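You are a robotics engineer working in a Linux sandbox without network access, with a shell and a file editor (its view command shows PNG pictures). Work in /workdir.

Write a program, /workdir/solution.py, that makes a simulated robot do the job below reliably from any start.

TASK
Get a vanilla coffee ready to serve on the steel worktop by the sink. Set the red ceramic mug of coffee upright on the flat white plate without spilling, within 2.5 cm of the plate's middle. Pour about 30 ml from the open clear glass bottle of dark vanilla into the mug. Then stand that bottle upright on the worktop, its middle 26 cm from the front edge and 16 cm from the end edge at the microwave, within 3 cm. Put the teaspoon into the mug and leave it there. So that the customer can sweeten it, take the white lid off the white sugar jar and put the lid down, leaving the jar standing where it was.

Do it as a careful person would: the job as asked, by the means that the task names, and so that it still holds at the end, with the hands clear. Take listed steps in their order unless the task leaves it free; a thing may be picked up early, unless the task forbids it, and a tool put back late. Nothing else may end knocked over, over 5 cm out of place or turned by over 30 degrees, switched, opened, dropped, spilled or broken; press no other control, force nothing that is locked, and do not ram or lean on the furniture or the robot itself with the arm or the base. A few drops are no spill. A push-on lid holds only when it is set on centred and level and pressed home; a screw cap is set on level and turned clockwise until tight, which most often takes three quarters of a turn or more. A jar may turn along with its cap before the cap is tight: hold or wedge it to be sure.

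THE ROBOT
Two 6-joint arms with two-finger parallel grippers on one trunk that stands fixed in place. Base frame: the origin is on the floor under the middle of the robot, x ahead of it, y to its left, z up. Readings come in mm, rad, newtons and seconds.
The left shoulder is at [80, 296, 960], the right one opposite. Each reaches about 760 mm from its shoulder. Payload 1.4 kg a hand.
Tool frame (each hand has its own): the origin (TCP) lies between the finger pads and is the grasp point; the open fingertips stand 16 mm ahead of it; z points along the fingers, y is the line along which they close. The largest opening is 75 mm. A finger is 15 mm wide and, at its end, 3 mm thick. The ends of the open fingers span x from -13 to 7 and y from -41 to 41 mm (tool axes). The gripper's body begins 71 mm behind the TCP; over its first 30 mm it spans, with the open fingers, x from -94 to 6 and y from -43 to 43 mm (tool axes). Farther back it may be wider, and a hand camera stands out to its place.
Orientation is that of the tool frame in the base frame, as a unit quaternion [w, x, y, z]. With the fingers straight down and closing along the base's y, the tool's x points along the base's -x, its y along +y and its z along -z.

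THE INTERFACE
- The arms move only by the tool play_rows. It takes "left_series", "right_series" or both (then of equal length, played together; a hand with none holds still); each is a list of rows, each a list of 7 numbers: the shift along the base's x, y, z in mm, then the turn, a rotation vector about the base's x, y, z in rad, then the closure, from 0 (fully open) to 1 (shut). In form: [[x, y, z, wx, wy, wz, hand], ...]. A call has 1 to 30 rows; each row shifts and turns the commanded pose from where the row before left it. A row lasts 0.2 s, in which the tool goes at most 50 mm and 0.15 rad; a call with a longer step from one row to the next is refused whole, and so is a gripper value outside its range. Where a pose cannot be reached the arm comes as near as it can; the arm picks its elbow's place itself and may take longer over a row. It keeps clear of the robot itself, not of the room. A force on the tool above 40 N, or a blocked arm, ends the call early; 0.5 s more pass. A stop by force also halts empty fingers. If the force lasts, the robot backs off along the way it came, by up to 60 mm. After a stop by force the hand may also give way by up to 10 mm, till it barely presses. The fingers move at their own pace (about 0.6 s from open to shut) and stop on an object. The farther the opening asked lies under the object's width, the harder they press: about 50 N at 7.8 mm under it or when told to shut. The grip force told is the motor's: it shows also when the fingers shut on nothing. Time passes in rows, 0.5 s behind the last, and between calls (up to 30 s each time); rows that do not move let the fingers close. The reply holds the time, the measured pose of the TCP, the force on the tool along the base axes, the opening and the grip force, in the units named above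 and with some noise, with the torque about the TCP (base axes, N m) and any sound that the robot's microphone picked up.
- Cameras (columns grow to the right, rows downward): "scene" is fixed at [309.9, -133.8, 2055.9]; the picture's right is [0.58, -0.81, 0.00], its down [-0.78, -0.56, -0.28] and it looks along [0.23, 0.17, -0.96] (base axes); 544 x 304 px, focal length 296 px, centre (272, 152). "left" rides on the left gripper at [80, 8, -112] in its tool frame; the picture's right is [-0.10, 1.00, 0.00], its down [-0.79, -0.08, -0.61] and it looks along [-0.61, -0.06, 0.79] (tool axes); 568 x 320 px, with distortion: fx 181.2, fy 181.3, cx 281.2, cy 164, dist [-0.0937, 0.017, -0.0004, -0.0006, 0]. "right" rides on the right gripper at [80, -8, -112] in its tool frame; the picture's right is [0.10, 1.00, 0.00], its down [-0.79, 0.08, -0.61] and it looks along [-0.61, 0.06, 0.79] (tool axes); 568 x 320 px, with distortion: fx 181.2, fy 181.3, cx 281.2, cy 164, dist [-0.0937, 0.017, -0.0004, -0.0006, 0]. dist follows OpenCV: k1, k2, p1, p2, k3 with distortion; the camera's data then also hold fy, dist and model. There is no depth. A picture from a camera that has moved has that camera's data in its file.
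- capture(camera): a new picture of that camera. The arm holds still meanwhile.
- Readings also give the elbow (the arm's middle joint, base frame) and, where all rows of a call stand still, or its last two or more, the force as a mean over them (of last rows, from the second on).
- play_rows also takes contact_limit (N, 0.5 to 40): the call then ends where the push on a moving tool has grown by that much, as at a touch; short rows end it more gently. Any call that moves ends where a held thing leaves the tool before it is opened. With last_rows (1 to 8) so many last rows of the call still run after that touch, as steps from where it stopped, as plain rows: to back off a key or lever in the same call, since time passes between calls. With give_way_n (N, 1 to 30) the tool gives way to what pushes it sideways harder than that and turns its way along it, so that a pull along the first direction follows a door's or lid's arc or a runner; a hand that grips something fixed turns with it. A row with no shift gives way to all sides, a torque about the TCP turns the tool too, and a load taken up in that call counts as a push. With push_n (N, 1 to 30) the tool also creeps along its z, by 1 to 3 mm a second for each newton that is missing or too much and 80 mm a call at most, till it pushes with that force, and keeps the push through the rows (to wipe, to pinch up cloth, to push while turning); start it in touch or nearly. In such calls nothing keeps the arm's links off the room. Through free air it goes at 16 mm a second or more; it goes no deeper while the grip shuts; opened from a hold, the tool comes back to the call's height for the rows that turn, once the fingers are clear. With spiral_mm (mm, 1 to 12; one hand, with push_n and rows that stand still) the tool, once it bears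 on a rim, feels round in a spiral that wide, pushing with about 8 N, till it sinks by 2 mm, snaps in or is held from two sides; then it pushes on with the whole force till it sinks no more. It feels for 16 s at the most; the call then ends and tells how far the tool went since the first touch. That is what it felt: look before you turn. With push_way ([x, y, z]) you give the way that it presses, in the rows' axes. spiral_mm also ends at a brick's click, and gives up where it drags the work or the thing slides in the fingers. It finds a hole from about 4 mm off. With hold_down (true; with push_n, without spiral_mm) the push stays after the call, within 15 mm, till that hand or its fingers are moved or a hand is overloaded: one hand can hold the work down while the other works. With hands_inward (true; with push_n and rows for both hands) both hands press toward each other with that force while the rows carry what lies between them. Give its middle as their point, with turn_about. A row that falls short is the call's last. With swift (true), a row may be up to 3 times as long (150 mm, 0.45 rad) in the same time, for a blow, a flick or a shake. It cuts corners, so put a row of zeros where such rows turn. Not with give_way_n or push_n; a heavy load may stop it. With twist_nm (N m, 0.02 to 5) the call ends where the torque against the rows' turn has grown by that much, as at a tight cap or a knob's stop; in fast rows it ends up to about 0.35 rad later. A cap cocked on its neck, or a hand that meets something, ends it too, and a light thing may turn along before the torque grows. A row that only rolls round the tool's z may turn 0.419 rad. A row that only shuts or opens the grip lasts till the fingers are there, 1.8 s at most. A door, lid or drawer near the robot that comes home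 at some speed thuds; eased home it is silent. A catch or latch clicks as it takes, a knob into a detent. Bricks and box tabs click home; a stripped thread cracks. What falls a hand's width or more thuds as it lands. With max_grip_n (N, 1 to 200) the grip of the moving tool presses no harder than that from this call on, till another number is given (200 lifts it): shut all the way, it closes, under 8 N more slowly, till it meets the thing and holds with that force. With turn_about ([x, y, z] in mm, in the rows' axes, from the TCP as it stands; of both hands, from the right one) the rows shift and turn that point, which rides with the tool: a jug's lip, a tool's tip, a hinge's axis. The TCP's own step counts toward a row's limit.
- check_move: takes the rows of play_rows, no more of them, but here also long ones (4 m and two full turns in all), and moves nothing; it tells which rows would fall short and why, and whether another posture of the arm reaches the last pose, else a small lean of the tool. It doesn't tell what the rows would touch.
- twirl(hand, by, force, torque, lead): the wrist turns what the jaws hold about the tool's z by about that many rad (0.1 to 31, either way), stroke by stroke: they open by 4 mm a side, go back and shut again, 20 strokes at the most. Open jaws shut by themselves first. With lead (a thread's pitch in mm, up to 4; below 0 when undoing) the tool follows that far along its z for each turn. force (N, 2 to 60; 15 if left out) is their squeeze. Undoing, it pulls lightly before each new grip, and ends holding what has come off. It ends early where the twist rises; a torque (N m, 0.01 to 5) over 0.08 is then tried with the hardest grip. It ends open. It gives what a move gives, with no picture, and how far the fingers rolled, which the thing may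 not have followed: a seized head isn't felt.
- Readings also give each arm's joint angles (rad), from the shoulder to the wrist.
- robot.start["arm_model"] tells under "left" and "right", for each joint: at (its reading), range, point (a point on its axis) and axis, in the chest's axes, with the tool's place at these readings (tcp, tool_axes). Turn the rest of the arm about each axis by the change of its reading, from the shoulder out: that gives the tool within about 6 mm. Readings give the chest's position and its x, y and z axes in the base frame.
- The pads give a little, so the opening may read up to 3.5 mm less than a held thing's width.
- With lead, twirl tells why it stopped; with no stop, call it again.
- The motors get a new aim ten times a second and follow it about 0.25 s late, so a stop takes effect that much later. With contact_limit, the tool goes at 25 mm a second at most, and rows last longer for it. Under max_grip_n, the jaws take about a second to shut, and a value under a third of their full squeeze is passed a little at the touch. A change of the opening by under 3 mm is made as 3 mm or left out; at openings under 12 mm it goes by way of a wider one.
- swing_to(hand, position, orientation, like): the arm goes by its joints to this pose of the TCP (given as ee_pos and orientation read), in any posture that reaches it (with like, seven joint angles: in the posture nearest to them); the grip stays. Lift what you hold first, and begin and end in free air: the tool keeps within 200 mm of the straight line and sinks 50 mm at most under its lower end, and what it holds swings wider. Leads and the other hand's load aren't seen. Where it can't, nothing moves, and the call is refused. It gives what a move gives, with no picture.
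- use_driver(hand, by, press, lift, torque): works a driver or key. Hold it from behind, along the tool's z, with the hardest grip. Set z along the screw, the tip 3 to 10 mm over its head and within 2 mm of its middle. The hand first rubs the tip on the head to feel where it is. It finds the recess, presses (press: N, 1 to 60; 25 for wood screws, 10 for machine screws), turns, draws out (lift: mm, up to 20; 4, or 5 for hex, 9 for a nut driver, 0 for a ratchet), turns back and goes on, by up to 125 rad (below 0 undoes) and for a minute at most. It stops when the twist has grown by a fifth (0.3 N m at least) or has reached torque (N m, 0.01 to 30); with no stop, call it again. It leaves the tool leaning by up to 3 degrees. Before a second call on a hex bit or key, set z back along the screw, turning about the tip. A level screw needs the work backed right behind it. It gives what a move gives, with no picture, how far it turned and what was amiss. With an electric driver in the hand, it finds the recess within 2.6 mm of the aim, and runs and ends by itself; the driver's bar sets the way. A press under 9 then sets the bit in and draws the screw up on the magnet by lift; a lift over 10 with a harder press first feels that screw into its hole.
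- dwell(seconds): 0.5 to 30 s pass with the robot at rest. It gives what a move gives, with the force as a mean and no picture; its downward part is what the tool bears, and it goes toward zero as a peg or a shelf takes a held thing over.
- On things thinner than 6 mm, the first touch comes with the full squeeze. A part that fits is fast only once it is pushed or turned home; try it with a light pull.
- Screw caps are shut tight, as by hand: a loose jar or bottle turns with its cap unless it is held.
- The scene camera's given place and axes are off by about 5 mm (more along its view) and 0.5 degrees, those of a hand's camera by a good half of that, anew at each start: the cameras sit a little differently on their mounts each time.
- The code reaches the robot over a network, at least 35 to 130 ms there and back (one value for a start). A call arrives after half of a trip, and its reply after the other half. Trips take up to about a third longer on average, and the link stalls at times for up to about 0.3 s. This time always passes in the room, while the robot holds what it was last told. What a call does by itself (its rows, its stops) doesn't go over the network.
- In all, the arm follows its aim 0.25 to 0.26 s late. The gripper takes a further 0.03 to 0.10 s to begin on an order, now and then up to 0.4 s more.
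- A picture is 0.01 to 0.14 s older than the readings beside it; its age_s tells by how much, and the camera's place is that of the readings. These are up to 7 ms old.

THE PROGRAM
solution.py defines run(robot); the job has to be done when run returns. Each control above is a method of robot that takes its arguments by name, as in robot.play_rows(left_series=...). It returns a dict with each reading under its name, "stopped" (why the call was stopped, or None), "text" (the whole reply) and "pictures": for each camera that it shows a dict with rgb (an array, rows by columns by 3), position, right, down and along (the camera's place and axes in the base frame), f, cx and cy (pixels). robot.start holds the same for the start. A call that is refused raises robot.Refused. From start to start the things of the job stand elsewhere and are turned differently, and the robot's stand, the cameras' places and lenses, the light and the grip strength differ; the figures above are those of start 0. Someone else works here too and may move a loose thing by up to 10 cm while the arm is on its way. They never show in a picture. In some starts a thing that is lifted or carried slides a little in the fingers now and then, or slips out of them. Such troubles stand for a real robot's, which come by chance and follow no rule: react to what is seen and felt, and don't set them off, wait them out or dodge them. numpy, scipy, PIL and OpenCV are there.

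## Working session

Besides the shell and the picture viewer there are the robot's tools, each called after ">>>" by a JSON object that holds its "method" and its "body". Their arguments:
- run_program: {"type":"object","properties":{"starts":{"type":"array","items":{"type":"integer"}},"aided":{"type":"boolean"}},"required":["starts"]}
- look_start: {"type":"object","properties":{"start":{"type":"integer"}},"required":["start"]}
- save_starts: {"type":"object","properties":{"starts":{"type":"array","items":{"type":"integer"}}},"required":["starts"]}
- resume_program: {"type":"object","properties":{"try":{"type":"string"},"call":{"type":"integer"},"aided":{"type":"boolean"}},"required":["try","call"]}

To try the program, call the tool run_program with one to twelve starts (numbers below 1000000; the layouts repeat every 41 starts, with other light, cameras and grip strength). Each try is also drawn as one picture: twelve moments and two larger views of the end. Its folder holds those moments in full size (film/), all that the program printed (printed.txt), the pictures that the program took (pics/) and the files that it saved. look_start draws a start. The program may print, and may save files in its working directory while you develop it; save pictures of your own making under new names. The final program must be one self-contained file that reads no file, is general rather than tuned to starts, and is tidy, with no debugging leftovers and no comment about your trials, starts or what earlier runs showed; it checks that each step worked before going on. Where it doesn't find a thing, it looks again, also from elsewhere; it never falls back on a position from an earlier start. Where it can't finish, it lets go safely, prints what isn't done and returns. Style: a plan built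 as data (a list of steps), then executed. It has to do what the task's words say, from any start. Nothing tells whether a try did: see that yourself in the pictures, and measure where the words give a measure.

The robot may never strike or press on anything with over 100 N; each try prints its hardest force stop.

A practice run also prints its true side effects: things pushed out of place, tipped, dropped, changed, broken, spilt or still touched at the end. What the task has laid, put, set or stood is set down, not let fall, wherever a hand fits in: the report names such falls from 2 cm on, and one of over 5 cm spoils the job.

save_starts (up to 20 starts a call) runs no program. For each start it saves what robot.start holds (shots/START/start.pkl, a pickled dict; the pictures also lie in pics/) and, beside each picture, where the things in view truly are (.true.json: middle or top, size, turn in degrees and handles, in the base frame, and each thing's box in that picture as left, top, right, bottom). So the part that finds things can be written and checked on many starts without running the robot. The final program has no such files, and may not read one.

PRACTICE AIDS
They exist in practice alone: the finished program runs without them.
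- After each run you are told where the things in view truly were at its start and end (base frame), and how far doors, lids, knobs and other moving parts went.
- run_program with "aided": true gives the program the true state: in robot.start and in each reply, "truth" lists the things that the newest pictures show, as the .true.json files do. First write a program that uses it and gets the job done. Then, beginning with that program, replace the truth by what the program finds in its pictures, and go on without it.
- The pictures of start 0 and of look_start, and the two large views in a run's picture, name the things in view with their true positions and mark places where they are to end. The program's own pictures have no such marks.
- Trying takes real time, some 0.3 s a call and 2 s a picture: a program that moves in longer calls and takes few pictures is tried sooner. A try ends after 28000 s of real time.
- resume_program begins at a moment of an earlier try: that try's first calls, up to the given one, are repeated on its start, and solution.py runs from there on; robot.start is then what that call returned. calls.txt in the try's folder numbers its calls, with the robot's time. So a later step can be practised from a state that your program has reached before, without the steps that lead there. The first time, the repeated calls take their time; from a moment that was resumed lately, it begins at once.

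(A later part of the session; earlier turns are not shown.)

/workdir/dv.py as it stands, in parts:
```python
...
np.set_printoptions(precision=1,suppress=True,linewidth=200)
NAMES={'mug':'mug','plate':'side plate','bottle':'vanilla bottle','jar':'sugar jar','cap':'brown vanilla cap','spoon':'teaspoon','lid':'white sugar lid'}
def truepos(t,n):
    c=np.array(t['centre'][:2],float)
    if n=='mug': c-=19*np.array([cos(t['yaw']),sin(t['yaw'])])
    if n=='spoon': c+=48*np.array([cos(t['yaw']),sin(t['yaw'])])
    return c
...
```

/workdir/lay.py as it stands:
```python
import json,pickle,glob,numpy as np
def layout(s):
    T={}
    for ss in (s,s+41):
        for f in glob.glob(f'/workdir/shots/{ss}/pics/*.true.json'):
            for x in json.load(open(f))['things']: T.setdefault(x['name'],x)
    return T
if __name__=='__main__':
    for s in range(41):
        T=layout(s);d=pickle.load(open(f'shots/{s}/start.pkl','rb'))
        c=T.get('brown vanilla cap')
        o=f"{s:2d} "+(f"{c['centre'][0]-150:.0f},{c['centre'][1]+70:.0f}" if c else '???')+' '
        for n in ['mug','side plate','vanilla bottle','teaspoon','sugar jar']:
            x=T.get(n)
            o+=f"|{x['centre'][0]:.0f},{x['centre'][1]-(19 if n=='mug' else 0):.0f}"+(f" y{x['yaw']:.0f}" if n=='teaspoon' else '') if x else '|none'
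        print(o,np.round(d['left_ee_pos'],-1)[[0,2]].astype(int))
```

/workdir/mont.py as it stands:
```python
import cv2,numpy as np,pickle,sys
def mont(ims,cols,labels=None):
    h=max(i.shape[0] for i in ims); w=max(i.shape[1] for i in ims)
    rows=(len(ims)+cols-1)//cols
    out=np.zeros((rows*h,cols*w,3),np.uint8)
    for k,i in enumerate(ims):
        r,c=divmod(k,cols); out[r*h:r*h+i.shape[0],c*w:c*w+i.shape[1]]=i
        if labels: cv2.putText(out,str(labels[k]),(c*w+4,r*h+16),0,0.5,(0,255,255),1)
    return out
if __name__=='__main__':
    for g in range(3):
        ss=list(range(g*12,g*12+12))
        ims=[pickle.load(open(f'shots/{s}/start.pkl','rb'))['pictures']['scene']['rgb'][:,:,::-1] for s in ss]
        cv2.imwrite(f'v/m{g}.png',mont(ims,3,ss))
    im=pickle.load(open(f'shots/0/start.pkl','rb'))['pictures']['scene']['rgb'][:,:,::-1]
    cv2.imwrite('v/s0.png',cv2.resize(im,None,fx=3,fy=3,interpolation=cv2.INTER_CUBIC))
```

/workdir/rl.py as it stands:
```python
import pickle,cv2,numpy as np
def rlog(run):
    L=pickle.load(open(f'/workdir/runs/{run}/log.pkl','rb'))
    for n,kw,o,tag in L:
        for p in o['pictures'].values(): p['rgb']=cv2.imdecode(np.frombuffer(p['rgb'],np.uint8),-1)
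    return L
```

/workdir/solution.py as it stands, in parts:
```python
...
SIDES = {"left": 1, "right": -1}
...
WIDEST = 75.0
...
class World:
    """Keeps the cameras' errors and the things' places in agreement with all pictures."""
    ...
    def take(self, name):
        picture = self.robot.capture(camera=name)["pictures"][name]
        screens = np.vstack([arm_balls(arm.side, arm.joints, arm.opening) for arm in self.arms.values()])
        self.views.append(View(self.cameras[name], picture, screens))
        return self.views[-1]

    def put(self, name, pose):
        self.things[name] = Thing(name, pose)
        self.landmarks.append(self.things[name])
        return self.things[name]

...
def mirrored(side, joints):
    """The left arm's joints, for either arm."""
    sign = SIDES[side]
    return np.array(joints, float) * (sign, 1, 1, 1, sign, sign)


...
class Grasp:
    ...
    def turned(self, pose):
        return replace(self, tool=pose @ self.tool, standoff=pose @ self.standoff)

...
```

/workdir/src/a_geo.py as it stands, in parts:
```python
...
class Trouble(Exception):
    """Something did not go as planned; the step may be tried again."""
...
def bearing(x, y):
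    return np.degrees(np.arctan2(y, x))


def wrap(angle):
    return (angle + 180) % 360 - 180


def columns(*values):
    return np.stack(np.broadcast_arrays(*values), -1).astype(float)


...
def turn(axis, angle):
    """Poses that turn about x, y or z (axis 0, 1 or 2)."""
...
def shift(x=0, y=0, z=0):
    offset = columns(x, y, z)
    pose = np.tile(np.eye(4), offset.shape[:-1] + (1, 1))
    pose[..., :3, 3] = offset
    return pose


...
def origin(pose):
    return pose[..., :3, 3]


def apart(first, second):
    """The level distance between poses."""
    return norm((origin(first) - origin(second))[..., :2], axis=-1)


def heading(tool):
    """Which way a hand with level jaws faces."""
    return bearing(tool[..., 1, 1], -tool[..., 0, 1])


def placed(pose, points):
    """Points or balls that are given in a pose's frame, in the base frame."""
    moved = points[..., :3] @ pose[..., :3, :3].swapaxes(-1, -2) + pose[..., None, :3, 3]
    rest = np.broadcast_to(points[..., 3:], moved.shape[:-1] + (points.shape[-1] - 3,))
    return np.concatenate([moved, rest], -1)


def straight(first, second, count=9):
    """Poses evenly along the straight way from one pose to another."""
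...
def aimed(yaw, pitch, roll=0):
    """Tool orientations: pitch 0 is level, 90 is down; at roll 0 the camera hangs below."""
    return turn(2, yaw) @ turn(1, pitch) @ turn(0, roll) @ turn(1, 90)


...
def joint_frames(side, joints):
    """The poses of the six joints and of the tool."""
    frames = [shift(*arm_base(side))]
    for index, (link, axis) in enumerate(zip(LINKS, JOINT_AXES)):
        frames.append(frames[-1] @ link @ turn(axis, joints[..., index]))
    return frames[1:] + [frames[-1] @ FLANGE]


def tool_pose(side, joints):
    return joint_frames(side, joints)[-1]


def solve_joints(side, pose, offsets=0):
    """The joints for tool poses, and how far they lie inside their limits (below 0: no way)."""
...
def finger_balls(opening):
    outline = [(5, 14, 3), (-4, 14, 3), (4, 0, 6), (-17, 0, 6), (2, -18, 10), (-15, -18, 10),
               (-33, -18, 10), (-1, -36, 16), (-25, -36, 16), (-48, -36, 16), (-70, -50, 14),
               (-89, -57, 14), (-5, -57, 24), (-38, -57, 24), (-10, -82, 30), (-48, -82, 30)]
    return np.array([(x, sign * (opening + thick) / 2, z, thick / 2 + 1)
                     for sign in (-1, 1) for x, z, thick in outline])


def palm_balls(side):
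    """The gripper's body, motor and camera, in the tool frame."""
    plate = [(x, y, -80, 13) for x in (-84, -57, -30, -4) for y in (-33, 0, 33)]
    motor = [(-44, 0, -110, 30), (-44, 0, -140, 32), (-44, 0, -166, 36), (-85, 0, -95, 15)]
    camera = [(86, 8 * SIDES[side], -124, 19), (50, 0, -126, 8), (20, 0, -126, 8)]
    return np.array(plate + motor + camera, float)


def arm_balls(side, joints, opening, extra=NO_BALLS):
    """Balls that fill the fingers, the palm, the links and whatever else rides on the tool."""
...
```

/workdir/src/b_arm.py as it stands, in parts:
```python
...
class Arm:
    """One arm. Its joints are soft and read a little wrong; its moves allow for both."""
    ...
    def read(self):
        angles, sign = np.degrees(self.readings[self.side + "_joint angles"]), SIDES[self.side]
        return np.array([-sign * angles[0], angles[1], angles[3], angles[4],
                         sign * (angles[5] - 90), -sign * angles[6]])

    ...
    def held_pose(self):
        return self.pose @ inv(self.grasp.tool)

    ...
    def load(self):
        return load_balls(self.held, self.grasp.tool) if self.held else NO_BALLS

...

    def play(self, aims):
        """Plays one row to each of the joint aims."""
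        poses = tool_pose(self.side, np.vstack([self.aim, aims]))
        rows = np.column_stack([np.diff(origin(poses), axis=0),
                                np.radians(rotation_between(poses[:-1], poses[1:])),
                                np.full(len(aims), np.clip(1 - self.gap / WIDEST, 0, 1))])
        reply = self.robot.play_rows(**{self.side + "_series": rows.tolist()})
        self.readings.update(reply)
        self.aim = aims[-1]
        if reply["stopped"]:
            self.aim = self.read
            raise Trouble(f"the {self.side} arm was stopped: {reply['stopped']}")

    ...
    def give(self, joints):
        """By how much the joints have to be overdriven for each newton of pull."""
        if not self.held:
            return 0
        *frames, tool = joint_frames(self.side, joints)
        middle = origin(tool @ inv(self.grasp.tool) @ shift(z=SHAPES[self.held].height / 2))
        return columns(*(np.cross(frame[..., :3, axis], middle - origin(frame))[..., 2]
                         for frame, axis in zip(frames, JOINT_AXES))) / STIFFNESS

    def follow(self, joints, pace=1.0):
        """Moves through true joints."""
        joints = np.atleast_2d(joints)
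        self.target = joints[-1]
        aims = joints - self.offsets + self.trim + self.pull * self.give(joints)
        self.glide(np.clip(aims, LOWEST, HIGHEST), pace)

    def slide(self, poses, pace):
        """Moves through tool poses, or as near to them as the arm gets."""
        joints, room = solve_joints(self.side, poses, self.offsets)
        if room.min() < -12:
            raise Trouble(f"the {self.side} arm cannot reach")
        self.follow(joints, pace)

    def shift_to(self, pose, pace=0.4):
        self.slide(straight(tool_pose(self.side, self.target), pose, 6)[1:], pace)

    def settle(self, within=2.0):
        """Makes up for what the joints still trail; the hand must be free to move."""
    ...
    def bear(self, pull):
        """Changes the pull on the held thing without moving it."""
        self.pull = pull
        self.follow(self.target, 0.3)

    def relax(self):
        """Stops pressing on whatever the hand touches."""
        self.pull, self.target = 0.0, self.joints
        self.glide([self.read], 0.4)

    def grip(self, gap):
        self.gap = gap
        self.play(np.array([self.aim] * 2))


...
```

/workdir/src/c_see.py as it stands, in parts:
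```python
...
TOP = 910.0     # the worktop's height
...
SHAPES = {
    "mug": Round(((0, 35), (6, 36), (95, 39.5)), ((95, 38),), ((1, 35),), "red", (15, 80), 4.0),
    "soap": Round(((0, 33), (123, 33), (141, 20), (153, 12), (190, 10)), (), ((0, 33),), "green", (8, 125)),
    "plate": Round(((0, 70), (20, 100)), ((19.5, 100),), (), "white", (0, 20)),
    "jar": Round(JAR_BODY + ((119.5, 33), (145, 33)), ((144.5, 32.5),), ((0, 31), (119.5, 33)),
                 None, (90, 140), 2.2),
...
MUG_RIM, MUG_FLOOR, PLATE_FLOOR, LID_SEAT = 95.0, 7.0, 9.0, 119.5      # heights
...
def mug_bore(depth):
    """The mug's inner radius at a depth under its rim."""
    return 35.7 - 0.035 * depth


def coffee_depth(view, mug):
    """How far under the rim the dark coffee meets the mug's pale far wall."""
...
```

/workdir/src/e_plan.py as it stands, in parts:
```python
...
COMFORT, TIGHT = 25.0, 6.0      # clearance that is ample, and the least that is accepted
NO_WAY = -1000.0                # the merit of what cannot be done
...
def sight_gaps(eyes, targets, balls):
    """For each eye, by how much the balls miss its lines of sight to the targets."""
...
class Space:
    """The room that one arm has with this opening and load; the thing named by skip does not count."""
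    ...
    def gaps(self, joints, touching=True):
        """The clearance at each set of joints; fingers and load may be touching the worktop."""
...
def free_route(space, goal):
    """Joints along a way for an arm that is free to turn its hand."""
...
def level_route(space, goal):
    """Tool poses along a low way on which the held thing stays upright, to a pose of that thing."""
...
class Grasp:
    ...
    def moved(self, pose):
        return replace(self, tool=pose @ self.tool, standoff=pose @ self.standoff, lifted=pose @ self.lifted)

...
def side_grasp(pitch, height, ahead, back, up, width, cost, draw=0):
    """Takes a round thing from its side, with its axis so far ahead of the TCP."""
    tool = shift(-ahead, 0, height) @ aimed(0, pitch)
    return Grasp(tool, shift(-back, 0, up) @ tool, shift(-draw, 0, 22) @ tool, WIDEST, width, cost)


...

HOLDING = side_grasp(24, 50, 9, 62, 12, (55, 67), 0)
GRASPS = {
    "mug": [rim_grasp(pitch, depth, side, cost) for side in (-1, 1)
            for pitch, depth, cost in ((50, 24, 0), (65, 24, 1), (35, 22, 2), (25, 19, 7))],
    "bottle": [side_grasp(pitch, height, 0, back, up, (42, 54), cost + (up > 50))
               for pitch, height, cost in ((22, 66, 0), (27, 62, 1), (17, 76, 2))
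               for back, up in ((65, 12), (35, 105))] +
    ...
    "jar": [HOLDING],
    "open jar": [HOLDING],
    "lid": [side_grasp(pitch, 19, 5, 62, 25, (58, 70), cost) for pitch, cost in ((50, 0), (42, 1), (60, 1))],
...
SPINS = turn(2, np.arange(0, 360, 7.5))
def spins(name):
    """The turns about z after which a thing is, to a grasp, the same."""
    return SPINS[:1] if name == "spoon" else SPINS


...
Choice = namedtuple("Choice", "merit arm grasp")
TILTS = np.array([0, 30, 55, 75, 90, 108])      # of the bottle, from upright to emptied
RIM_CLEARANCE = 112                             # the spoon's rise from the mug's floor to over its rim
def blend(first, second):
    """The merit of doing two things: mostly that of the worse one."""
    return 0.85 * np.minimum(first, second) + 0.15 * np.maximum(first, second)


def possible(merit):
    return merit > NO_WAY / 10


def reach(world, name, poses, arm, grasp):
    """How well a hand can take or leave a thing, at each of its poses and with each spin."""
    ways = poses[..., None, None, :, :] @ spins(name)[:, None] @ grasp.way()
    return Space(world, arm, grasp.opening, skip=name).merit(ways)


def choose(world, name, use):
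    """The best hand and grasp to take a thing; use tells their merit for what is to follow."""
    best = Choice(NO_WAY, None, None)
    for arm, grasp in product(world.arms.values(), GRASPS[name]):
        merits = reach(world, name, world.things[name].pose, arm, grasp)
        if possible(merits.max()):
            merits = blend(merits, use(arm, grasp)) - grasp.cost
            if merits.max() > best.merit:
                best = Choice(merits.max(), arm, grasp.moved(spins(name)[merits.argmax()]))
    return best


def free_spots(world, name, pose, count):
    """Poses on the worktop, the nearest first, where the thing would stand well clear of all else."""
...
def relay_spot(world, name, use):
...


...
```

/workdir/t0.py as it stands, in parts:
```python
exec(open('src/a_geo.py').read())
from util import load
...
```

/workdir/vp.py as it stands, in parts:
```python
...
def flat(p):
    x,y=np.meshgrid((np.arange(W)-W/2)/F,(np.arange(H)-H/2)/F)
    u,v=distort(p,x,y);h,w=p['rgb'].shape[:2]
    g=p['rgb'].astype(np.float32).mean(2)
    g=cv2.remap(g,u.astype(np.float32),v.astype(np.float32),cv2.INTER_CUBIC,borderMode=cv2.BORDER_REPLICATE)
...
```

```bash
    """Where best to set a thing down in between, so as to take it up anew, and the merit of that."""
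    pose = world.things[name].pose
    spots = free_spots(world, name, pose, 90)
    there = onward = np.full(len(spots), NO_WAY)
    for arm, grasp in product(world.arms.values(), GRASPS[name]):
        first, last = reach(world, name, pose, arm, grasp).max(), np.max(use(arm, grasp))
        if possible(first) or possible(last):
            middle = reach(world, name, spots, arm, grasp).max(1)
            there = np.maximum(there, blend(first, middle) - grasp.cost)
            onward = np.maximum(onward, blend(middle, last) - grasp.cost)
    merits = blend(there, onward)
    best = np.argmax(merits - apart(spots, pose) / 150)
    return spots[best], merits[best]


def pour_pose(mug, way, spin, tilt):
    """The bottle's pose when it is tipped by tilt toward the bearing way, its mouth over the mug."""
    back = np.interp(tilt, TILTS, (105, 58, 16, 13, 12, 10))
    up = np.interp(tilt, TILTS, (88, 95, 78, 62, 52, 48))
    return (shift(*origin(mug)) @ turn(2, way) @ shift(-back, 0, MUG_RIM + up)
            @ turn(1, tilt) @ turn(2, spin) @ shift(z=-SHAPES["bottle"].height))


def pourings(world, arm, grasp):
    """The merits, ways and spins of pouring; the hand stands so that the stream misses it."""
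    way, side = combos(np.arange(0, 360, 10), (-58, -45, 45, 58))
    spin = side - heading(grasp.tool)
    if origin(grasp.tool)[2] > 88:
        return np.full(len(way), NO_WAY), way, spin
    bottles = pour_pose(world.things["mug"].pose, way[:, None], spin[:, None], TILTS)
    space = Space(world, arm, 50, load_balls("bottle", grasp.tool), "bottle")
    return space.merit(bottles @ grasp.tool), way, spin


def lookouts(world, arm):
    """Postures in which the arm's camera looks into the mug: merits, joints, eyes and targets."""
    random, count = np.random.default_rng(0), 9000
    around, rise, distance, roll, across, down = random.uniform(
        (0, 45, 150, 0, -42, -26), (360, 62, 300, 360, 42, 20), (count, 6)).T
    coffee = shift(*origin(world.things["mug"].pose)) @ turn(2, around) @ shift(z=MUG_RIM - 45)
    cameras = (coffee @ shift(-34) @ turn(1, -90 - rise) @ shift(z=-distance)
               @ turn(2, roll) @ turn(0, down) @ turn(1, across))
    tools = cameras @ inv(arm.mount)
    space = Space(world, arm, WIDEST)
    space.others = space.others[:1] + 1e4
    comfort = space.comfort(tools)
    good = comfort > 20
    joints, eyes = solve_joints(arm.side, tools[good])[0], origin(cameras[good])
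    targets = placed(coffee[good], np.array([(-34, 0, 0), (-28, 20, 0), (-28, -20, 0), (-35, 0, 20.0)]))
    hand = arm_balls(arm.side, joints, WIDEST)[:, :len(finger_balls(0)) + 12]
    clear = sight_gaps(eyes, targets, hand) > 10
    merits = COMFORT - (distance[good] - 150) / 15 - np.abs(rise[good] - 51) / 3
    return merits[clear], joints[clear], eyes[clear], targets[clear]


def plan_pour(world, arm):
    """The way and spin to pour with, and the joints in which the other arm watches the coffee."""
    watcher = world.other(arm)
    merits, ways, spins_ = pourings(world, arm, arm.grasp)
    views, postures, eyes, targets = lookouts(world, watcher)
    best = (NO_WAY, None)
    for index in np.flatnonzero(possible(merits)) if len(views) else ():
        tools = pour_pose(world.things["mug"].pose, ways[index], spins_[index], TILTS) @ arm.grasp.tool
        balls = arm_balls(arm.side, solve_joints(arm.side, tools)[0], 50, arm.load)
        sight = sight_gaps(eyes, targets, balls[2:].reshape(-1, 4))
        scores = np.where(sight > 6, views - np.maximum(16 - sight, 0), NO_WAY)
        some = np.argsort(-scores)[:20]
        gaps = ball_gaps(arm_balls(watcher.side, postures[some], WIDEST), balls.reshape(-1, 4))
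        scores = blend(merits[index], np.where(gaps > 20, scores[some] - np.maximum(35 - gaps, 0) / 2, NO_WAY))
        if scores.max() > best[0]:
            best = (scores.max(), (ways[index], spins_[index], postures[some[scores.argmax()]]))
    if not possible(best[0]):
        raise Trouble("there is no way to pour while the other hand watches")
    return best[1]


def leaning(way, lean, spin):
    """The spoon's pose in the mug's frame, its tip on the floor and its handle leaning that way."""
    return (turn(2, way) @ shift(z=MUG_FLOOR + 44) @ turn(1, lean) @ turn(2, spin)
            @ shift(z=-44 / cos(lean)) @ turn(1, 90) @ shift(-22, 0, -10))


def dippings(world, arm, grasp):
    """The merits of putting the spoon into the mug in many poses, and those poses."""
    way, lean, spin = combos(np.arange(0, 360, 15), (8, 16, 24), np.arange(0, 360, 20))
    spoons = shift(*origin(world.things["mug"].pose)) @ leaning(way, lean, spin)
    tools = spoons @ grasp.tool
    ways = np.stack([tools, shift(z=RIM_CLEARANCE / 2) @ tools, shift(z=RIM_CLEARANCE) @ tools,
                     spoons @ grasp.standoff], 1)
    return Space(world, arm, grasp.opening, skip="spoon").merit(ways), spoons


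def plan_opening(world, places):
    """The best of the jar's places for one hand to hold it while the other pulls its lid off."""
    best = (NO_WAY, None, None, None)
    tolls = np.minimum(apart(places, places[0]), 1) * 10 + apart(places, places[0]) / 50
    for holder in world.arms.values():
        puller = world.other(holder)
        holds = reach(world, "jar", places, holder, HOLDING)
        for grasp in GRASPS["lid"]:
            pulls = reach(world, "jar", places, puller, grasp.moved(shift(z=LID_SEAT)))
            for steps in range(len(SPINS) // 2 - 2, len(SPINS) // 2 + 3):     # the hands face each other
                toll = grasp.cost + (steps - len(SPINS) // 2) ** 2 + tolls[:, None]
                merits = blend(holds, np.roll(pulls, -steps, 1)) - toll
                place, spin = np.unravel_index(merits.argmax(), merits.shape)
                if merits.max() > best[0]:
                    best = (merits.max(), place, Choice(merits.max(), holder, HOLDING.moved(SPINS[spin])),
                            Choice(merits.max(), puller, grasp.moved(SPINS[spin] @ SPINS[steps])))
    if not possible(best[0]):
        raise Trouble("the two hands cannot meet at the jar")
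    return best[1:]
E
```

```text
(no output)
```

```bash
cd /workdir; python - <<'E'
p='src/b_arm.py';s=open(p).read()
s=s.replace('''        if not self.held:
            return 0
        *frames, tool = joint_frames(self.side, joints)
        middle = origin(tool @ inv(self.grasp.tool) @ shift(z=SHAPES[self.held].height / 2))
''','''        if not self.pull:
            return 0
        *frames, tool = joint_frames(self.side, joints)
        middle = origin(tool @ inv(self.grasp.tool) @ shift(z=self.grasp.tool[2, 3]))
''')
s=s.replace('''    def relax(self):''','''    def touch_down(self, pose):
        """Lowers the hand to a pose, and farther for as long as it meets nothing."""
        self.shift_to(pose, 0.15)
        self.bear(0.0)
        for depth in range(4, 30, 4):
            height = self.pose[2, 3]
            self.shift_to(shift(z=-depth) @ pose, 0.1)
            if height - self.pose[2, 3] < 1.5:
                return
        raise Trouble(f"the {self.side} hand found nothing under it")

    def relax(self):''')
open(p,'w').write(s)
p='src/e_plan.py';s=open(p).read()
s=s[:s.index('def plan_opening')]+'''def plan_opening(world):
    """Where the jar is to stand, how one hand holds it there and how the other takes its lid."""
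    jar = world.things["jar"].pose
    places = np.concatenate([[jar], free_spots(world, "jar", jar, 70)])
    holds = {arm: reach(world, "jar", places, arm, HOLDING) for arm in world.arms.values()}
    movable = np.max([blend(hold, hold[0]).max(1) for hold in holds.values()], axis=0)
    tolls = apart(places, jar) / 50 + 12 + np.maximum(12 - movable, 0)
    tolls[0] = 0
    best, opposite = (NO_WAY,), len(SPINS) // 2
    for holder, grasp in product(holds, GRASPS["lid"]):
        puller, grasp = world.other(holder), grasp.moved(shift(z=LID_SEAT))
        pulls = reach(world, "jar", places, puller, grasp)
        for askew in range(-2, 3):
            merits = blend(holds[holder], np.roll(pulls, -opposite - askew, 1))
            merits -= grasp.cost + askew ** 2 + tolls[:, None]
            place, spin = np.unravel_index(merits.argmax(), merits.shape)
            if merits.max() > best[0]:
                best = (merits.max(), places[place], Choice(merits.max(), holder, HOLDING.moved(SPINS[spin])),
                        Choice(merits.max(), puller, grasp.moved(SPINS[spin] @ SPINS[opposite + askew])))
    if not possible(best[0]):
        raise Trouble("the two hands cannot meet at the jar")
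    return best[1:]
'''
s=s.replace('''def choose(world, name, use):''','''def placing(world, name, goal, arm, grasp):
    """The merit of setting a thing down at a goal; by spin for the jar, which must not be turned."""
    merits = reach(world, name, goal, arm, grasp)
    return merits if "jar" in name else merits.max()


def choose(world, name, use):''')
open(p,'w').write(s)
E
cat > src/f_job.py <<'E'


# ---------------------------------------------------------------- handling things

HOME = (25, -35, 90, 82, -20, 12)       # the left arm's joints when it is out of the way
VIEWPOINTS = ((10, 0, 62, 83, -35, 38), (-35, 8, 60, 83, 20, -25))
OTHER_VIEWPOINTS = ((-5, 22, 85, 80, -25, 25), (-25, 25, 88, 80, 10, -10))
BYSTANDERS = {"soap", "bowl", "cap"}


def mirrored(side, joints):
    """The left arm's joints, for either arm."""
    sign = SIDES[side]
    return np.array(joints, float) * (sign, 1, 1, 1, sign, sign)


class Hands:
    """Finds, takes, carries and sets down things with either arm."""

    def __init__(self, robot):
        readings = dict(robot.start)
        self.arms = {side: Arm(robot, side, readings) for side in SIDES}
        self.world = World(robot, self.arms)
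        self.sought = {"plate", "mug", "jar", "bottle", "spoon"} | BYSTANDERS

    def place_of(self, name):
        return self.world.things[name].pose

    def knows_places(self):
        things = self.world.things
        return bool(things) and all(things[name].seen for name in (self.sought - BYSTANDERS) & set(things))

    def survey(self):
        """Looks over the worktop from several viewpoints, and from more if something is missing."""
        world = self.world
        if world.things:
            self.clear_hands()
        else:
            for arm in self.arms.values():
                rise = solve_joints(arm.side, straight(arm.pose, shift(z=1110 - arm.pose[2, 3]) @ arm.pose, 5))[0]
                arm.follow(np.vstack([rise[1:], mirrored(arm.side, HOME)]))
        world.views = [world.take(camera) for camera in world.cameras]
        for viewpoints in (VIEWPOINTS, OTHER_VIEWPOINTS):
            for arm in self.arms.values():
                for joints in viewpoints:
                    arm.follow(mirrored(arm.side, joints))
                    world.views.append(world.take(arm.side))
                arm.follow(mirrored(arm.side, HOME))
            world.find_all(self.sought)
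            if self.knows_places():
                return
        missing = [name for name in self.sought - BYSTANDERS if not world.things[name].seen]
        raise Trouble("not found: " + ", ".join(missing))

    def proceed(self, arm, way, pace, toward):
        """Follows joints; on the way toward a thing it stops to see that all is still in place."""
        places = origin(tool_pose(arm.side, way))
        stops = [np.argmax(norm(places - places[-1], axis=1) < left) for left in (170, 80) if toward]
        for part in filter(len, np.split(way, stops)):
            arm.follow(part, pace)
            self.feel(arm)
            if toward:
                arm.settle(2 if (part[-1] == way[-1]).all() else 10)
                if self.world.glance(toward, arm.side):
                    raise Trouble("something has been moved")

    def travel(self, arm, joints, toward=None):
        way = free_route(Space(self.world, arm, arm.opening, arm.load), joints)
        self.proceed(arm, way, 0.5 if arm.held else 0.8, toward)

    def carry(self, arm, pose, toward=None):
        """Takes the held thing to a pose, low and upright."""
        tools = level_route(Space(self.world, arm, arm.opening, arm.load), pose)
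        self.proceed(arm, solve_joints(arm.side, tools)[0], 0.35, toward)

    def feel(self, arm):
        if arm.held and not arm.feels_thing():
            raise Trouble(f"the {arm.held} has left the fingers")

    def close_on(self, name, choice):
        """Brings the chosen hand to a thing and shuts it."""
        _, arm, grasp = choice
        if not possible(choice.merit):
            raise Trouble(f"no hand can take the {name}")
        arm.grip(grasp.opening)
        self.travel(arm, solve_joints(arm.side, self.place_of(name) @ grasp.standoff)[0], name)
        pose = self.world.close_up(self.world.things[name], self.world.latest(arm.side))
        if pose is None:
            self.world.things[name].seen = False
            raise Trouble(f"the {name} does not show from close by")
        arm.grasp = grasp
        *nearing, last = pose @ straight(grasp.standoff, grasp.tool, 4)[1:]
        for tool in nearing:
            arm.shift_to(tool, 0.25)
            arm.settle(1.5)
        if name == "spoon":
            arm.touch_down(last)
        else:
            arm.shift_to(last, 0.2)
            arm.settle()
        arm.grip(0)
        if not arm.feels_thing():
            raise Trouble(f"the fingers have missed the {name}")
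        return pose

    def pick(self, name, choice):
        """Lifts a thing as chosen."""
        pose, arm = self.close_on(name, choice), choice.arm
        arm.held = self.world.things.pop(name).name
        arm.bear(SHAPES[name].weight)
        arm.shift_to(pose @ arm.grasp.lifted, 0.2)
        arm.settle(4)
        self.feel(arm)
        return arm

    def holding(self, name, use):
        """Gets a thing into a hand so that it is fit for a use, if need be by way of a handier place."""
        for arm in self.arms.values():
            if arm.held == name and possible(np.max(use(arm, arm.grasp))):
                return arm
        self.clear_hands()
        choice = choose(self.world, name, use)
        if choice.merit < 4 and "jar" not in name:
            spot, merit = relay_spot(self.world, name, use)
            if merit > choice.merit + 5:
                first = choose(self.world, name, partial(placing, self.world, name, spot))
                self.set_down(self.pick(name, first), spot)
                self.review()
                choice = choose(self.world, name, use)
        return self.pick(name, choice)

    def move(self, name, goal, toward=None):
        self.set_down(self.holding(name, partial(placing, self.world, name, goal)), goal, toward)

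    def set_down(self, arm, goal, toward=None):
        """Carries the held thing to a goal, lowers it until it stands and lets go of it."""
        if "jar" not in arm.held:
            goal = goal @ spins(arm.held)[reach(self.world, arm.held, goal, arm, arm.grasp).argmax()]
        self.carry(arm, goal @ arm.grasp.lifted @ inv(arm.grasp.tool), toward)
        arm.settle()
        arm.touch_down(goal @ arm.grasp.tool)
        self.let_go(arm, goal)

    def put_aside(self, arm, avoid=None):
        """Sets the held thing down on a free spot close by, but not at the pose to avoid."""
        here = arm.held_pose
        spots = free_spots(self.world, arm.held, here, 60)
        merits = np.array([placing(self.world, arm.held, spot, arm, arm.grasp).flat[0] for spot in spots])
        if avoid is not None:
            merits[apart(spots, avoid) < 100] = NO_WAY
        if not possible(merits.max()):
            raise Trouble(f"there is no place for the {arm.held}")
        self.set_down(arm, spots[np.argmax(merits - apart(spots, here) / 20)])

    def let_go(self, arm, pose):
        """Opens the fingers and backs away; what was held is taken to be at the pose."""
        arm.relax()
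        if arm.held:
            self.world.put(arm.held, pose)
        arm.held = None
        arm.grip(arm.grasp.opening)
        away, arm.grasp = arm.held_pose @ arm.grasp.standoff, None
        arm.shift_to(away, 0.25)

    def park(self):
        """Takes the empty hands off whatever they are at, and out of the way."""
        for arm in self.arms.values():
            if arm.grasp and not (arm.held and arm.feels_thing()):
                fallen = shift(*origin(arm.held_pose)[:2], TOP) @ turn(2, bearing(*arm.held_pose[:2, 0]))
                self.let_go(arm, fallen)
        for arm in self.arms.values():
            if not arm.held and np.abs(arm.joints - mirrored(arm.side, HOME)).max() > 12:
                self.travel(arm, mirrored(arm.side, HOME))
                arm.grip(WIDEST)

    def review(self):
        self.park()
        self.world.look()

    def clear_hands(self):
        self.park()
        for arm in self.arms.values():
            if arm.held:
                self.put_aside(arm)
                self.review()


# ---------------------------------------------------------------- the job

VANILLA = 30.0                  # ml
BOTTLE_GOAL = (260, -160)       # from the worktop's corner


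class Job(Hands):
    """The steps of the job, each with the test that tells whether it is done."""

    def __init__(self, robot):
        super().__init__(robot)
        self.first_depth = None     # of the coffee under the rim, before any vanilla
        self.poured = 0.0
        self.jar_place = None       # where the jar stood when it was first touched

    def stands_at(self, name, goal, within):
        thing = self.world.things.get(name)
        return bool(thing and thing.seen and apart(thing.pose, goal) < within)

    def set_mug(self):
        self.move("mug", shift(*origin(self.place_of("plate"))[:2], TOP + PLATE_FLOOR), "plate")

    def mug_is_set(self):
        return "plate" in self.world.things and self.stands_at("mug", self.place_of("plate"), 18)

    def pour(self):
        """Tips the bottle step by step while the other hand's camera watches the coffee rise."""
        world = self.world
        arm = self.holding("bottle", lambda arm, grasp: pourings(world, arm, grasp)[0].max())
        watcher, mug = world.other(arm), self.place_of("mug")
        way, spin, lookout = plan_pour(world, arm)
        self.carry(arm, pour_pose(mug, way, spin, 0), "mug")
        self.travel(watcher, lookout, "mug")
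        watched = world.close_up(world.things["mug"], world.latest(watcher.side))
        if watched is None:
            raise Trouble("the mug does not show from close by")
        if self.first_depth is None:
            self.first_depth = coffee_depth(world.latest(watcher.side), watched)

        def tip(tilts, pace):
            arm.slide(pour_pose(mug, way, spin, np.array(tilts)) @ arm.grasp.tool, pace)
        tilt = 58
        try:
            tip(np.linspace(0, tilt, 12)[1:], 0.5)
            arm.settle()
            while tilt < TILTS[-1]:
                depth = coffee_depth(world.take(watcher.side), watched)
                volume = np.pi * mug_bore((depth + self.first_depth) / 2) ** 2 * (self.first_depth - depth) / 1000
                gain, self.poured = volume - self.poured, volume
                if volume + gain / 2 > VANILLA - 2:
                    break
                tilt += 2 if volume < 2 else np.clip((VANILLA - volume - 2 * gain) / 12, 0, 1.2)
                tip([tilt] * 2, 0.05)
                self.feel(arm)
        finally:
            tip(np.linspace(tilt, 0, 16)[1:], 0.6)

    def is_poured(self):
        return self.poured > VANILLA - 8

    def bottle_goal(self):
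        return shift(*(self.world.corner + BOTTLE_GOAL), TOP)

    def stand_bottle(self):
        self.move("bottle", self.bottle_goal())

    def bottle_stands(self):
        return self.is_poured() and self.stands_at("bottle", self.bottle_goal(), 18)

    def dip_spoon(self):
        world = self.world
        arm = self.holding("spoon", lambda arm, grasp: dippings(world, arm, grasp)[0].max())
        merits, spoons = dippings(world, arm, arm.grasp)
        spoon = spoons[merits.argmax()]
        self.travel(arm, solve_joints(arm.side, shift(z=RIM_CLEARANCE) @ spoon @ arm.grasp.tool)[0], "mug")
        arm.shift_to(shift(z=15) @ spoon @ arm.grasp.tool, 0.2)
        arm.settle()
        arm.touch_down(spoon @ arm.grasp.tool)
        self.feel(arm)
        self.let_go(arm, spoon)
        world.take(arm.side)
        self.sought.remove("spoon")

    def spoon_is_in(self):
        return "spoon" not in self.sought

    def open_jar(self):
        """One hand holds the jar down while the other pulls at the lid, harder and harder."""
        self.clear_hands()
        place, hold, pull = plan_opening(self.world)
        if apart(place, self.place_of("jar")) > 0:
            arm = self.holding("jar", partial(placing, self.world, "jar", place))
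            self.note_jar(place)
            self.set_down(arm, place)
            self.review()
        holder, puller = hold.arm, pull.arm
        self.close_on("jar", hold)
        self.note_jar(self.place_of("jar"))
        jar = self.close_on("jar", pull)
        shut = puller.pose[2, 3] - holder.pose[2, 3]
        for force in range(3, 34, 3):
            holder.bear(-force - 1.0)
            puller.bear(force)
            if puller.pose[2, 3] - holder.pose[2, 3] > shut + 10:
                break
        else:
            raise Trouble("the lid does not come off")
        if not puller.feels_thing():
            raise Trouble("the fingers have slid off the lid")
        puller.held, puller.pull = "lid", SHAPES["lid"].weight
        puller.shift_to(shift(z=42) @ jar @ puller.grasp.tool, 0.3)
        puller.grasp = puller.grasp.moved(shift(z=-LID_SEAT))
        self.world.put("open jar", self.world.things.pop("jar").pose)
        self.sought = self.sought - {"jar"} | {"open jar", "lid"}
        holder.bear(0.0)
        self.let_go(holder, None)

    def note_jar(self, pose):
        if self.jar_place is None:
            self.jar_place = pose

    def jar_is_open(self):
        return "open jar" in self.sought

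    def lay_lid(self):
        for arm in self.arms.values():
            if arm.held == "lid":
                self.put_aside(arm, self.jar_place)

    def lid_lies(self):
        return "lid" in self.world.things and self.world.things["lid"].seen

    def return_jar(self):
        self.move("open jar", self.jar_place)

    def jar_is_back(self):
        return self.jar_place is None or self.stands_at("open jar", self.jar_place, 15)


Step = namedtuple("Step", "words do is_done")
PLAN = [
    Step("find the things", Job.survey, Job.knows_places),
    Step("set the mug on the plate", Job.set_mug, Job.mug_is_set),
    Step("pour 30 ml of vanilla into the mug", Job.pour, Job.is_poured),
    Step("stand the bottle in its place", Job.stand_bottle, Job.bottle_stands),
    Step("put the teaspoon into the mug", Job.dip_spoon, Job.spoon_is_in),
    Step("take the lid off the sugar jar", Job.open_jar, Job.jar_is_open),
    Step("put the lid down", Job.lay_lid, Job.lid_lies),
    Step("leave the jar where it was", Job.return_jar, Job.jar_is_back),
]
TRIES = 5


def attempt(robot, job, words, action):
    try:
        action(job)
    except (Trouble, robot.Refused) as trouble:
        print(f"Trouble ({words}): {trouble}")


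def run(robot):
    """Works on the first step that is not done, looks at the outcome, and so on to the end."""
    job, tries = Job(robot), Counter()
    while undone := [step for step in PLAN if not step.is_done(job)]:
        step = undone[0]
        tries[step] += 1
        if tries[step] > TRIES:
            attempt(robot, job, "let go", Job.clear_hands)
            print("Not done: " + "; ".join(step.words for step in undone))
            return
        attempt(robot, job, step.words, step.do)
        if step is not PLAN[0]:
            attempt(robot, job, "look at the outcome", Job.review)
    print("All is done.")
E
python - <<'E'
p='/workdir/src/b_arm.py';s=open(p).read()
s=s.replace('''    def play(self, aims):''','''    def feels_thing(self):
        """Whether the shut fingers stand as far apart as the grasp wants."""
        return self.gap == 0 and self.grasp.width[0] < self.opening < self.grasp.width[1]

    def play(self, aims):''')
open(p,'w').write(s)
p='/workdir/src/f_job.py';s=open(p).read()
s=s.replace('''        if apart(place, self.place_of("jar")) > 0:
            arm = self.holding("jar", partial(placing, self.world, "jar", place))
            self.note_jar(place)
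''','''        if apart(place, self.place_of("jar")) > 0:
            stood = self.place_of("jar")
            arm = self.holding("jar", partial(placing, self.world, "jar", place))
            self.note_jar(stood)
''')
open(p,'w').write(s)
E
cat > off.py <<'E'
"""offline planner test with a kinematic fake"""
from dv import *
import dv,pickle,io,contextlib
class Fake:
    class Refused(Exception): pass
    def __init__(s,lay):
        s.start=pickle.load(open(f'shots/{lay}/start.pkl','rb'));s.n=0;s.rows=0;s.notes=[]
    def play_rows(s,**kw):
        (k,rows),=kw.items();side=k.split('_')[0];a=s.job.arms[side];rows=np.array(rows);s.n+=1;s.rows+=len(rows)
        assert len(rows)<=30 and norm(rows[:,:3],axis=1).max()<=50 and norm(rows[:,3:6],axis=1).max()<=.15,(len(rows),norm(rows[:,:3],axis=1).max(),norm(rows[:,3:6],axis=1).max())
        aims=sys._getframe(1).f_locals['aims'];q=aims[-1]-a.pull*a.give(a.target)
        f=sys._getframe(1);st=[]
        while f: st.append(f.f_code.co_name);L=f.f_locals if f.f_code.co_name=='touch_down' else None;f=f.f_back;q=a.read if L and 'depth' in L else q
        if 'open_jar' in st and 'bear' in st and a.pull>8: q=a.read+[0,-3,0,0,0,0]
        sg=SIDES[side];ang=np.radians([-sg*q[0],q[1],0,q[2],q[3],90+sg*q[4],-sg*q[5]])
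        op=a.gap if a.gap>0 else (np.mean(a.grasp.width) if a.grasp else 0)
        return {side+'_joint angles':ang,side+'_opening':op,'stopped':None}
def sim(lay,seed=0,jit=8):
    rng=np.random.default_rng(seed*100+lay);T=layout(lay);r=Fake(lay);j=Job(r);r.job=j;w=j.world
    c=np.array(T['brown vanilla cap']['centre'][:2])+[-150,70];w.corner=c
    for n in('plate','mug','jar','bottle','spoon','cap'):
        t=T[NAMES[n]];w.put(n,shift(*(truepos(t,n)+rng.uniform(-jit,jit,2)*(n!='cap')*(seed>0)),TOP)@turn(2,t['yaw'] if n in('mug','spoon') else 0),True)
    w.put('soap',shift(*(c+[550,-600]),TOP),True);w.put('bowl',shift(*(c+[500,-380]),TOP),True)
    for a in j.arms.values():
        a.offsets=rng.normal(size=6)*[.6,.7,.9,2,2.5,3]*(seed>0);a.follow(mirrored(a.side,HOME))
    def look():
        for t in w.things.values(): t.seen=True
        return False
    w.look=look;w.glance=lambda *a:False;w.latest=lambda c:None;w.take=lambda c:None;w.close_up=lambda t,v:t.pose
    d=[50.]
    def cd(v,m): d[0]-=2;return d[0]
    dv.coffee_depth=cd
    out=[];pk=j.close_on
    def close_on(name,ch):
        if ch.arm: out.append(f"{name[:3]}{ch.arm.side[0].upper()}{np.degrees(np.arcsin(-ch.grasp.tool[2,2])):.0f}:{ch.merit:.0f}")
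        return pk(name,ch)
    j.close_on=close_on
    t=time.time()
    try:
        for st in PLAN[1:]:
            if not st.is_done(j): st.do(j);j.review()
            assert st.is_done(j),st.words
    except Trouble as e: out.append('FAIL '+st.words[:12]+': '+str(e))
    return j,f"{lay:2d} "+' '.join(out)+f" | {r.n} {time.time()-t:.0f}s"
if __name__=='__main__':
    seed=int(sys.argv[1])
    for lay in map(int,sys.argv[2:]): print(sim(lay,seed)[1],flush=True)
E
python - <<'E'
import sys;sys.path.insert(0,'/workdir')
from lay import layout
for s in (0,1,4,6):
    T=layout(s);c=T['brown vanilla cap']['centre'];print({k:(v['centre'][0]-c[0]+150,v['centre'][1]-c[1]-70) for k,v in T.items() if 'wash' in k or 'bowl' in k or 'egg' in k})
E
OMP_NUM_THREADS=1 python off.py 0 0 1 2
```

```text
{}
{}
{}
{}
 0 mugL35:22 botL22:18 FAIL pour 30 ml o: there is no way to pour while the other hand watches | 33 2s
 1 mugR50:25 botL22:17 botL22:22 botL22:-847 FAIL stand the bo: no hand can take the bottle | 74 18s
 2 mugR50:25 botL22:17 spoR80:6 FAIL take the lid: the two hands cannot meet at the jar | 81 12s
```

```bash
cd /workdir; cat > t10.py <<'E'
from off import *
j,o=sim(0);w=j.world;L,R=w.arms.values()
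m,ways,sp=pourings(w,L,L.grasp);ok=possible(m);print('pour',[(int(a),int(wrap(b+heading(L.grasp.tool))),round(c)) for a,b,c in zip(ways[ok],sp[ok],m[ok])])
v,p,e,t=lookouts(w,R);print(len(v),np.sort(v)[-5:],np.percentile(bearing(*(e-origin(w.things['mug'].pose))[:,:2].T),[0,10,50,90,100]) if len(v) else 0)
j,o=sim(2);w=j.world;L,R=w.arms.values();jar=w.things['jar'].pose
for a in(L,R):
    for g in [HOLDING]+[g.moved(shift(z=LID_SEAT)) for g in GRASPS['lid']]:
        m=reach(w,'jar',jar,a,g);print(a.side,[(int(wrap(i*7.5)),round(x)) for i,x in enumerate(m) if possible(x)])
print(origin(tool_pose('left',mirrored('left',HOME))))
E
OMP_NUM_THREADS=1 python t10.py
```

```text
pour [(50, -58, 16), (60, -58, 16), (60, -45, 5), (70, -58, 16), (80, -58, 9), (250, 58, 5)]
10 [17.  17.1 17.2 17.8 19.7] [-144.6 -121.2 -110.1  168.8  173.1]
left []
left [(0, 24), (7, 24), (15, 24), (22, 23), (30, 20), (-67, 22), (-60, 23), (-52, 24), (-45, 24), (-37, 24), (-30, 25), (-22, 25), (-15, 25), (-7, 24)]
left [(0, 24), (7, 24), (15, 23), (22, 23), (30, 23), (37, 10), (-75, 14), (-67, 23), (-60, 23), (-52, 23), (-45, 24), (-37, 24), (-30, 24), (-22, 25), (-15, 25), (-7, 24)]
left [(0, 24), (7, 23), (15, 13), (-52, 15), (-45, 24), (-37, 24), (-30, 25), (-22, 25), (-15, 25), (-7, 25)]
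right []
right []
right []
right []
[ 227.7  324.9 1165.9]
```

```bash
cd /workdir; python - <<'E'
p='src/a_geo.py';s=open(p).read()
s=s.replace("-124, 19)","-124, 16)")
open(p,'w').write(s)
p='src/e_plan.py';s=open(p).read()
s=s.replace("side_grasp(24, 50, 9,","side_grasp(25, 50, 9,")
a=s.index('def lookouts');b=s.index('def plan_pour')
s=s[:a]+'''def lookouts(world, arm):
    """Postures in which the arm's camera looks into the mug: merits, joints, eyes and targets."""
    yaw, pitch, roll, across, down, distance = np.random.default_rng(0).uniform(
        (-110, -10, -118, -1.15, -0.55, 140), (110, 90, 118, 1.15, 0.55, 300), (40000, 6)).T
    cameras = aimed(yaw, pitch, roll) @ arm.mount
    rays = np.einsum("nij,nj->ni", cameras[:, :3, :3], columns(across, down, 1))
    rays /= norm(rays, axis=1, keepdims=True)
    mug = origin(world.things["mug"].pose)
    cameras[:, :3, 3] = mug + (0, 0, MUG_RIM) - distance[:, None] * rays
    steep = np.degrees(np.arctan2(45 - distance * rays[:, 2], 34 + distance * norm(rays[:, :2], axis=1)))
    merits = COMFORT - (distance - 140) / 15 - np.abs(steep - 51) / 3
    joints, room = solve_joints(arm.side, cameras @ inv(arm.mount), arm.offsets)
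    good = np.flatnonzero((steep > 44) & (steep < 62) & (room > 4))[:1500]
    good = good[Space(world, arm, WIDEST).gaps(joints[good], touching=False) > 20]
    far_wall = np.array([(34, 0, 50), (28, 20, 50), (28, -20, 50), (35, 0, 70.0)])
    targets = placed(shift(*mug) @ turn(2, bearing(*rays[good, :2].T)), far_wall)
    hands = arm_balls(arm.side, joints[good], WIDEST)[:, :len(finger_balls(0)) + 12]
    clear = sight_gaps(origin(cameras[good]), targets, hands) > 10
    return merits[good][clear], joints[good][clear], origin(cameras[good])[clear], targets[clear]


'''+s[b:]
open(p,'w').write(s)
E
cat > t10.py <<'E'
from off import *
j,o=sim(0);print(o);w=j.world;L,R=w.arms.values()
v,p,e,t=lookouts(w,R);print(len(v),np.sort(v)[-5:],np.percentile(bearing(*(e-origin(w.things['mug'].pose))[:,:2].T)%360,[0,10,50,90,100]) if len(v) else 0)
E
OMP_NUM_THREADS=1 python t10.py;  cat > offall.sh <<'E'
export OMP_NUM_THREADS=1 OPENBLAS_NUM_THREADS=1
python off.py $1 $(seq 0 20) > /tmp/o1.txt 2>&1 &
python off.py $1 $(seq 21 40) > /tmp/o2.txt 2>&1; wait; cat /tmp/o1.txt /tmp/o2.txt
E
bash offall.sh 0
```

```text
 0 mugL35:22 botL22:18 FAIL pour 30 ml o: there is no way to pour while the other hand watches | 33 3s
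69 [21.8 21.9 22.  22.5 23.1] [137.  164.7 232.5 275.4 293.3]
 0 mugL35:22 botL22:18 FAIL pour 30 ml o: there is no way to pour while the other hand watches | 33 3s
 1 mugR50:25 botL22:18 FAIL pour 30 ml o: there is no way to pour while the other hand watches | 33 4s
 2 mugR50:25 botL22:17 FAIL pour 30 ml o: there is no way to pour while the other hand watches | 33 3s
 3 mugR25:18 botL17:22 botR17:16 FAIL pour 30 ml o: there is no way to pour while the other hand watches | 53 11s
 4 mugR35:23 mugR35:-848 FAIL set the mug : no hand can take the mug | 21 1s
 5 mugR35:23 botR1:9 botR22:18 botR22:25 botL22:22 FAIL stand the bo: no free way was found | 103 38s
 6 mugR35:23 botL11:20 botR22:18 FAIL pour 30 ml o: there is no way to pour while the other hand watches | 53 9s
 7 mugR50:25 botL22:17 FAIL pour 30 ml o: there is no way to pour while the other hand watches | 33 3s
 8 mugL25:18 mugL50:-846 FAIL set the mug : no hand can take the mug | 22 3s
 9 mugR35:23 botL1:13 botR22:17 FAIL pour 30 ml o: no free way was found | 53 11s
10 mugR35:23 botL1:15 botR22:16 FAIL pour 30 ml o: there is no way to pour while the other hand watches | 52 5s
11 mugR35:23 botL22:17 FAIL pour 30 ml o: there is no way to pour while the other hand watches | 33 2s
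12 mugR35:23 botR22:15 FAIL pour 30 ml o: there is no way to pour while the other hand watches | 33 4s
13 mugR35:23 botL22:22 botR17:10 FAIL pour 30 ml o: there is no way to pour while the other hand watches | 52 9s
14 mugR50:25 botL22:18 FAIL pour 30 ml o: there is no way to pour while the other hand watches | 33 1s
15 mugR35:23 botL22:17 FAIL pour 30 ml o: there is no way to pour while the other hand watches | 33 3s
16 mugR50:25 botR22:16 FAIL pour 30 ml o: no free way was found | 33 9s
17 mugR25:18 botR22:18 FAIL pour 30 ml o: there is no way to pour while the other hand watches | 33 4s
18 mugR35:22 botL22:18 FAIL pour 30 ml o: there is no way to pour while the other hand watches | 33 2s
19 mugR35:23 botL22:23 botR22:18 FAIL pour 30 ml o: there is no way to pour while the other hand watches | 52 8s
20 mugR50:25 botL22:25 botR22:16 FAIL pour 30 ml o: no free way was found | 52 17s
21 mugR35:23 botL22:25 botR22:18 FAIL pour 30 ml o: there is no way to pour while the other hand watches | 52 14s
22 mugR50:25 botL22:17 FAIL pour 30 ml o: there is no way to pour while the other hand watches | 33 5s
23 mugR35:23 botR22:16 FAIL pour 30 ml o: there is no way to pour while the other hand watches | 33 4s
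24 mugR50:25 botL22:18 FAIL pour 30 ml o: there is no way to pour while the other hand watches | 33 3s
25 mugR50:25 botL1:15 botR22:18 FAIL pour 30 ml o: there is no way to pour while the other hand watches | 52 9s
26 mugR50:25 botL22:17 FAIL pour 30 ml o: there is no way to pour while the other hand watches | 33 3s
27 mugR35:23 botL1:13 botR22:17 FAIL pour 30 ml o: there is no way to pour while the other hand watches | 52 12s
28 mugR50:25 botL22:17 FAIL pour 30 ml o: there is no way to pour while the other hand watches | 33 4s
29 mugR50:25 mugR50:-846 FAIL set the mug : no hand can take the mug | 21 1s
30 mugR35:23 FAIL pour 30 ml o: no hand can take the bottle | 23 2s
31 mugL25:6 botL17:16 FAIL pour 30 ml o: no free way was found | 33 8s
32 mugR35:23 botL22:25 botR22:17 FAIL pour 30 ml o: there is no way to pour while the other hand watches | 52 11s
33 mugR50:25 botL1:4 botL22:17 FAIL pour 30 ml o: there is no way to pour while the other hand watches | 52 10s
34 mugR50:25 botL22:17 FAIL pour 30 ml o: no free way was found | 33 6s
35 mugR35:23 botL22:17 FAIL pour 30 ml o: there is no way to pour while the other hand watches | 33 2s
36 mugR50:25 botL22:18 FAIL pour 30 ml o: there is no way to pour while the other hand watches | 33 2s
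37 mugR25:18 botL1:16 botR22:17 FAIL pour 30 ml o: there is no way to pour while the other hand watches | 52 8s
38 mugL35:23 botL1:20 botL22:18 FAIL pour 30 ml o: no free way was found | 52 14s
39 mugR50:25 botL22:18 FAIL pour 30 ml o: there is no way to pour while the other hand watches | 33 4s
40 mugR35:23 botL17:16 spoR90:10 jarR25:15 jarL50:15 FAIL put the lid : no free way was found | 110 16s
```

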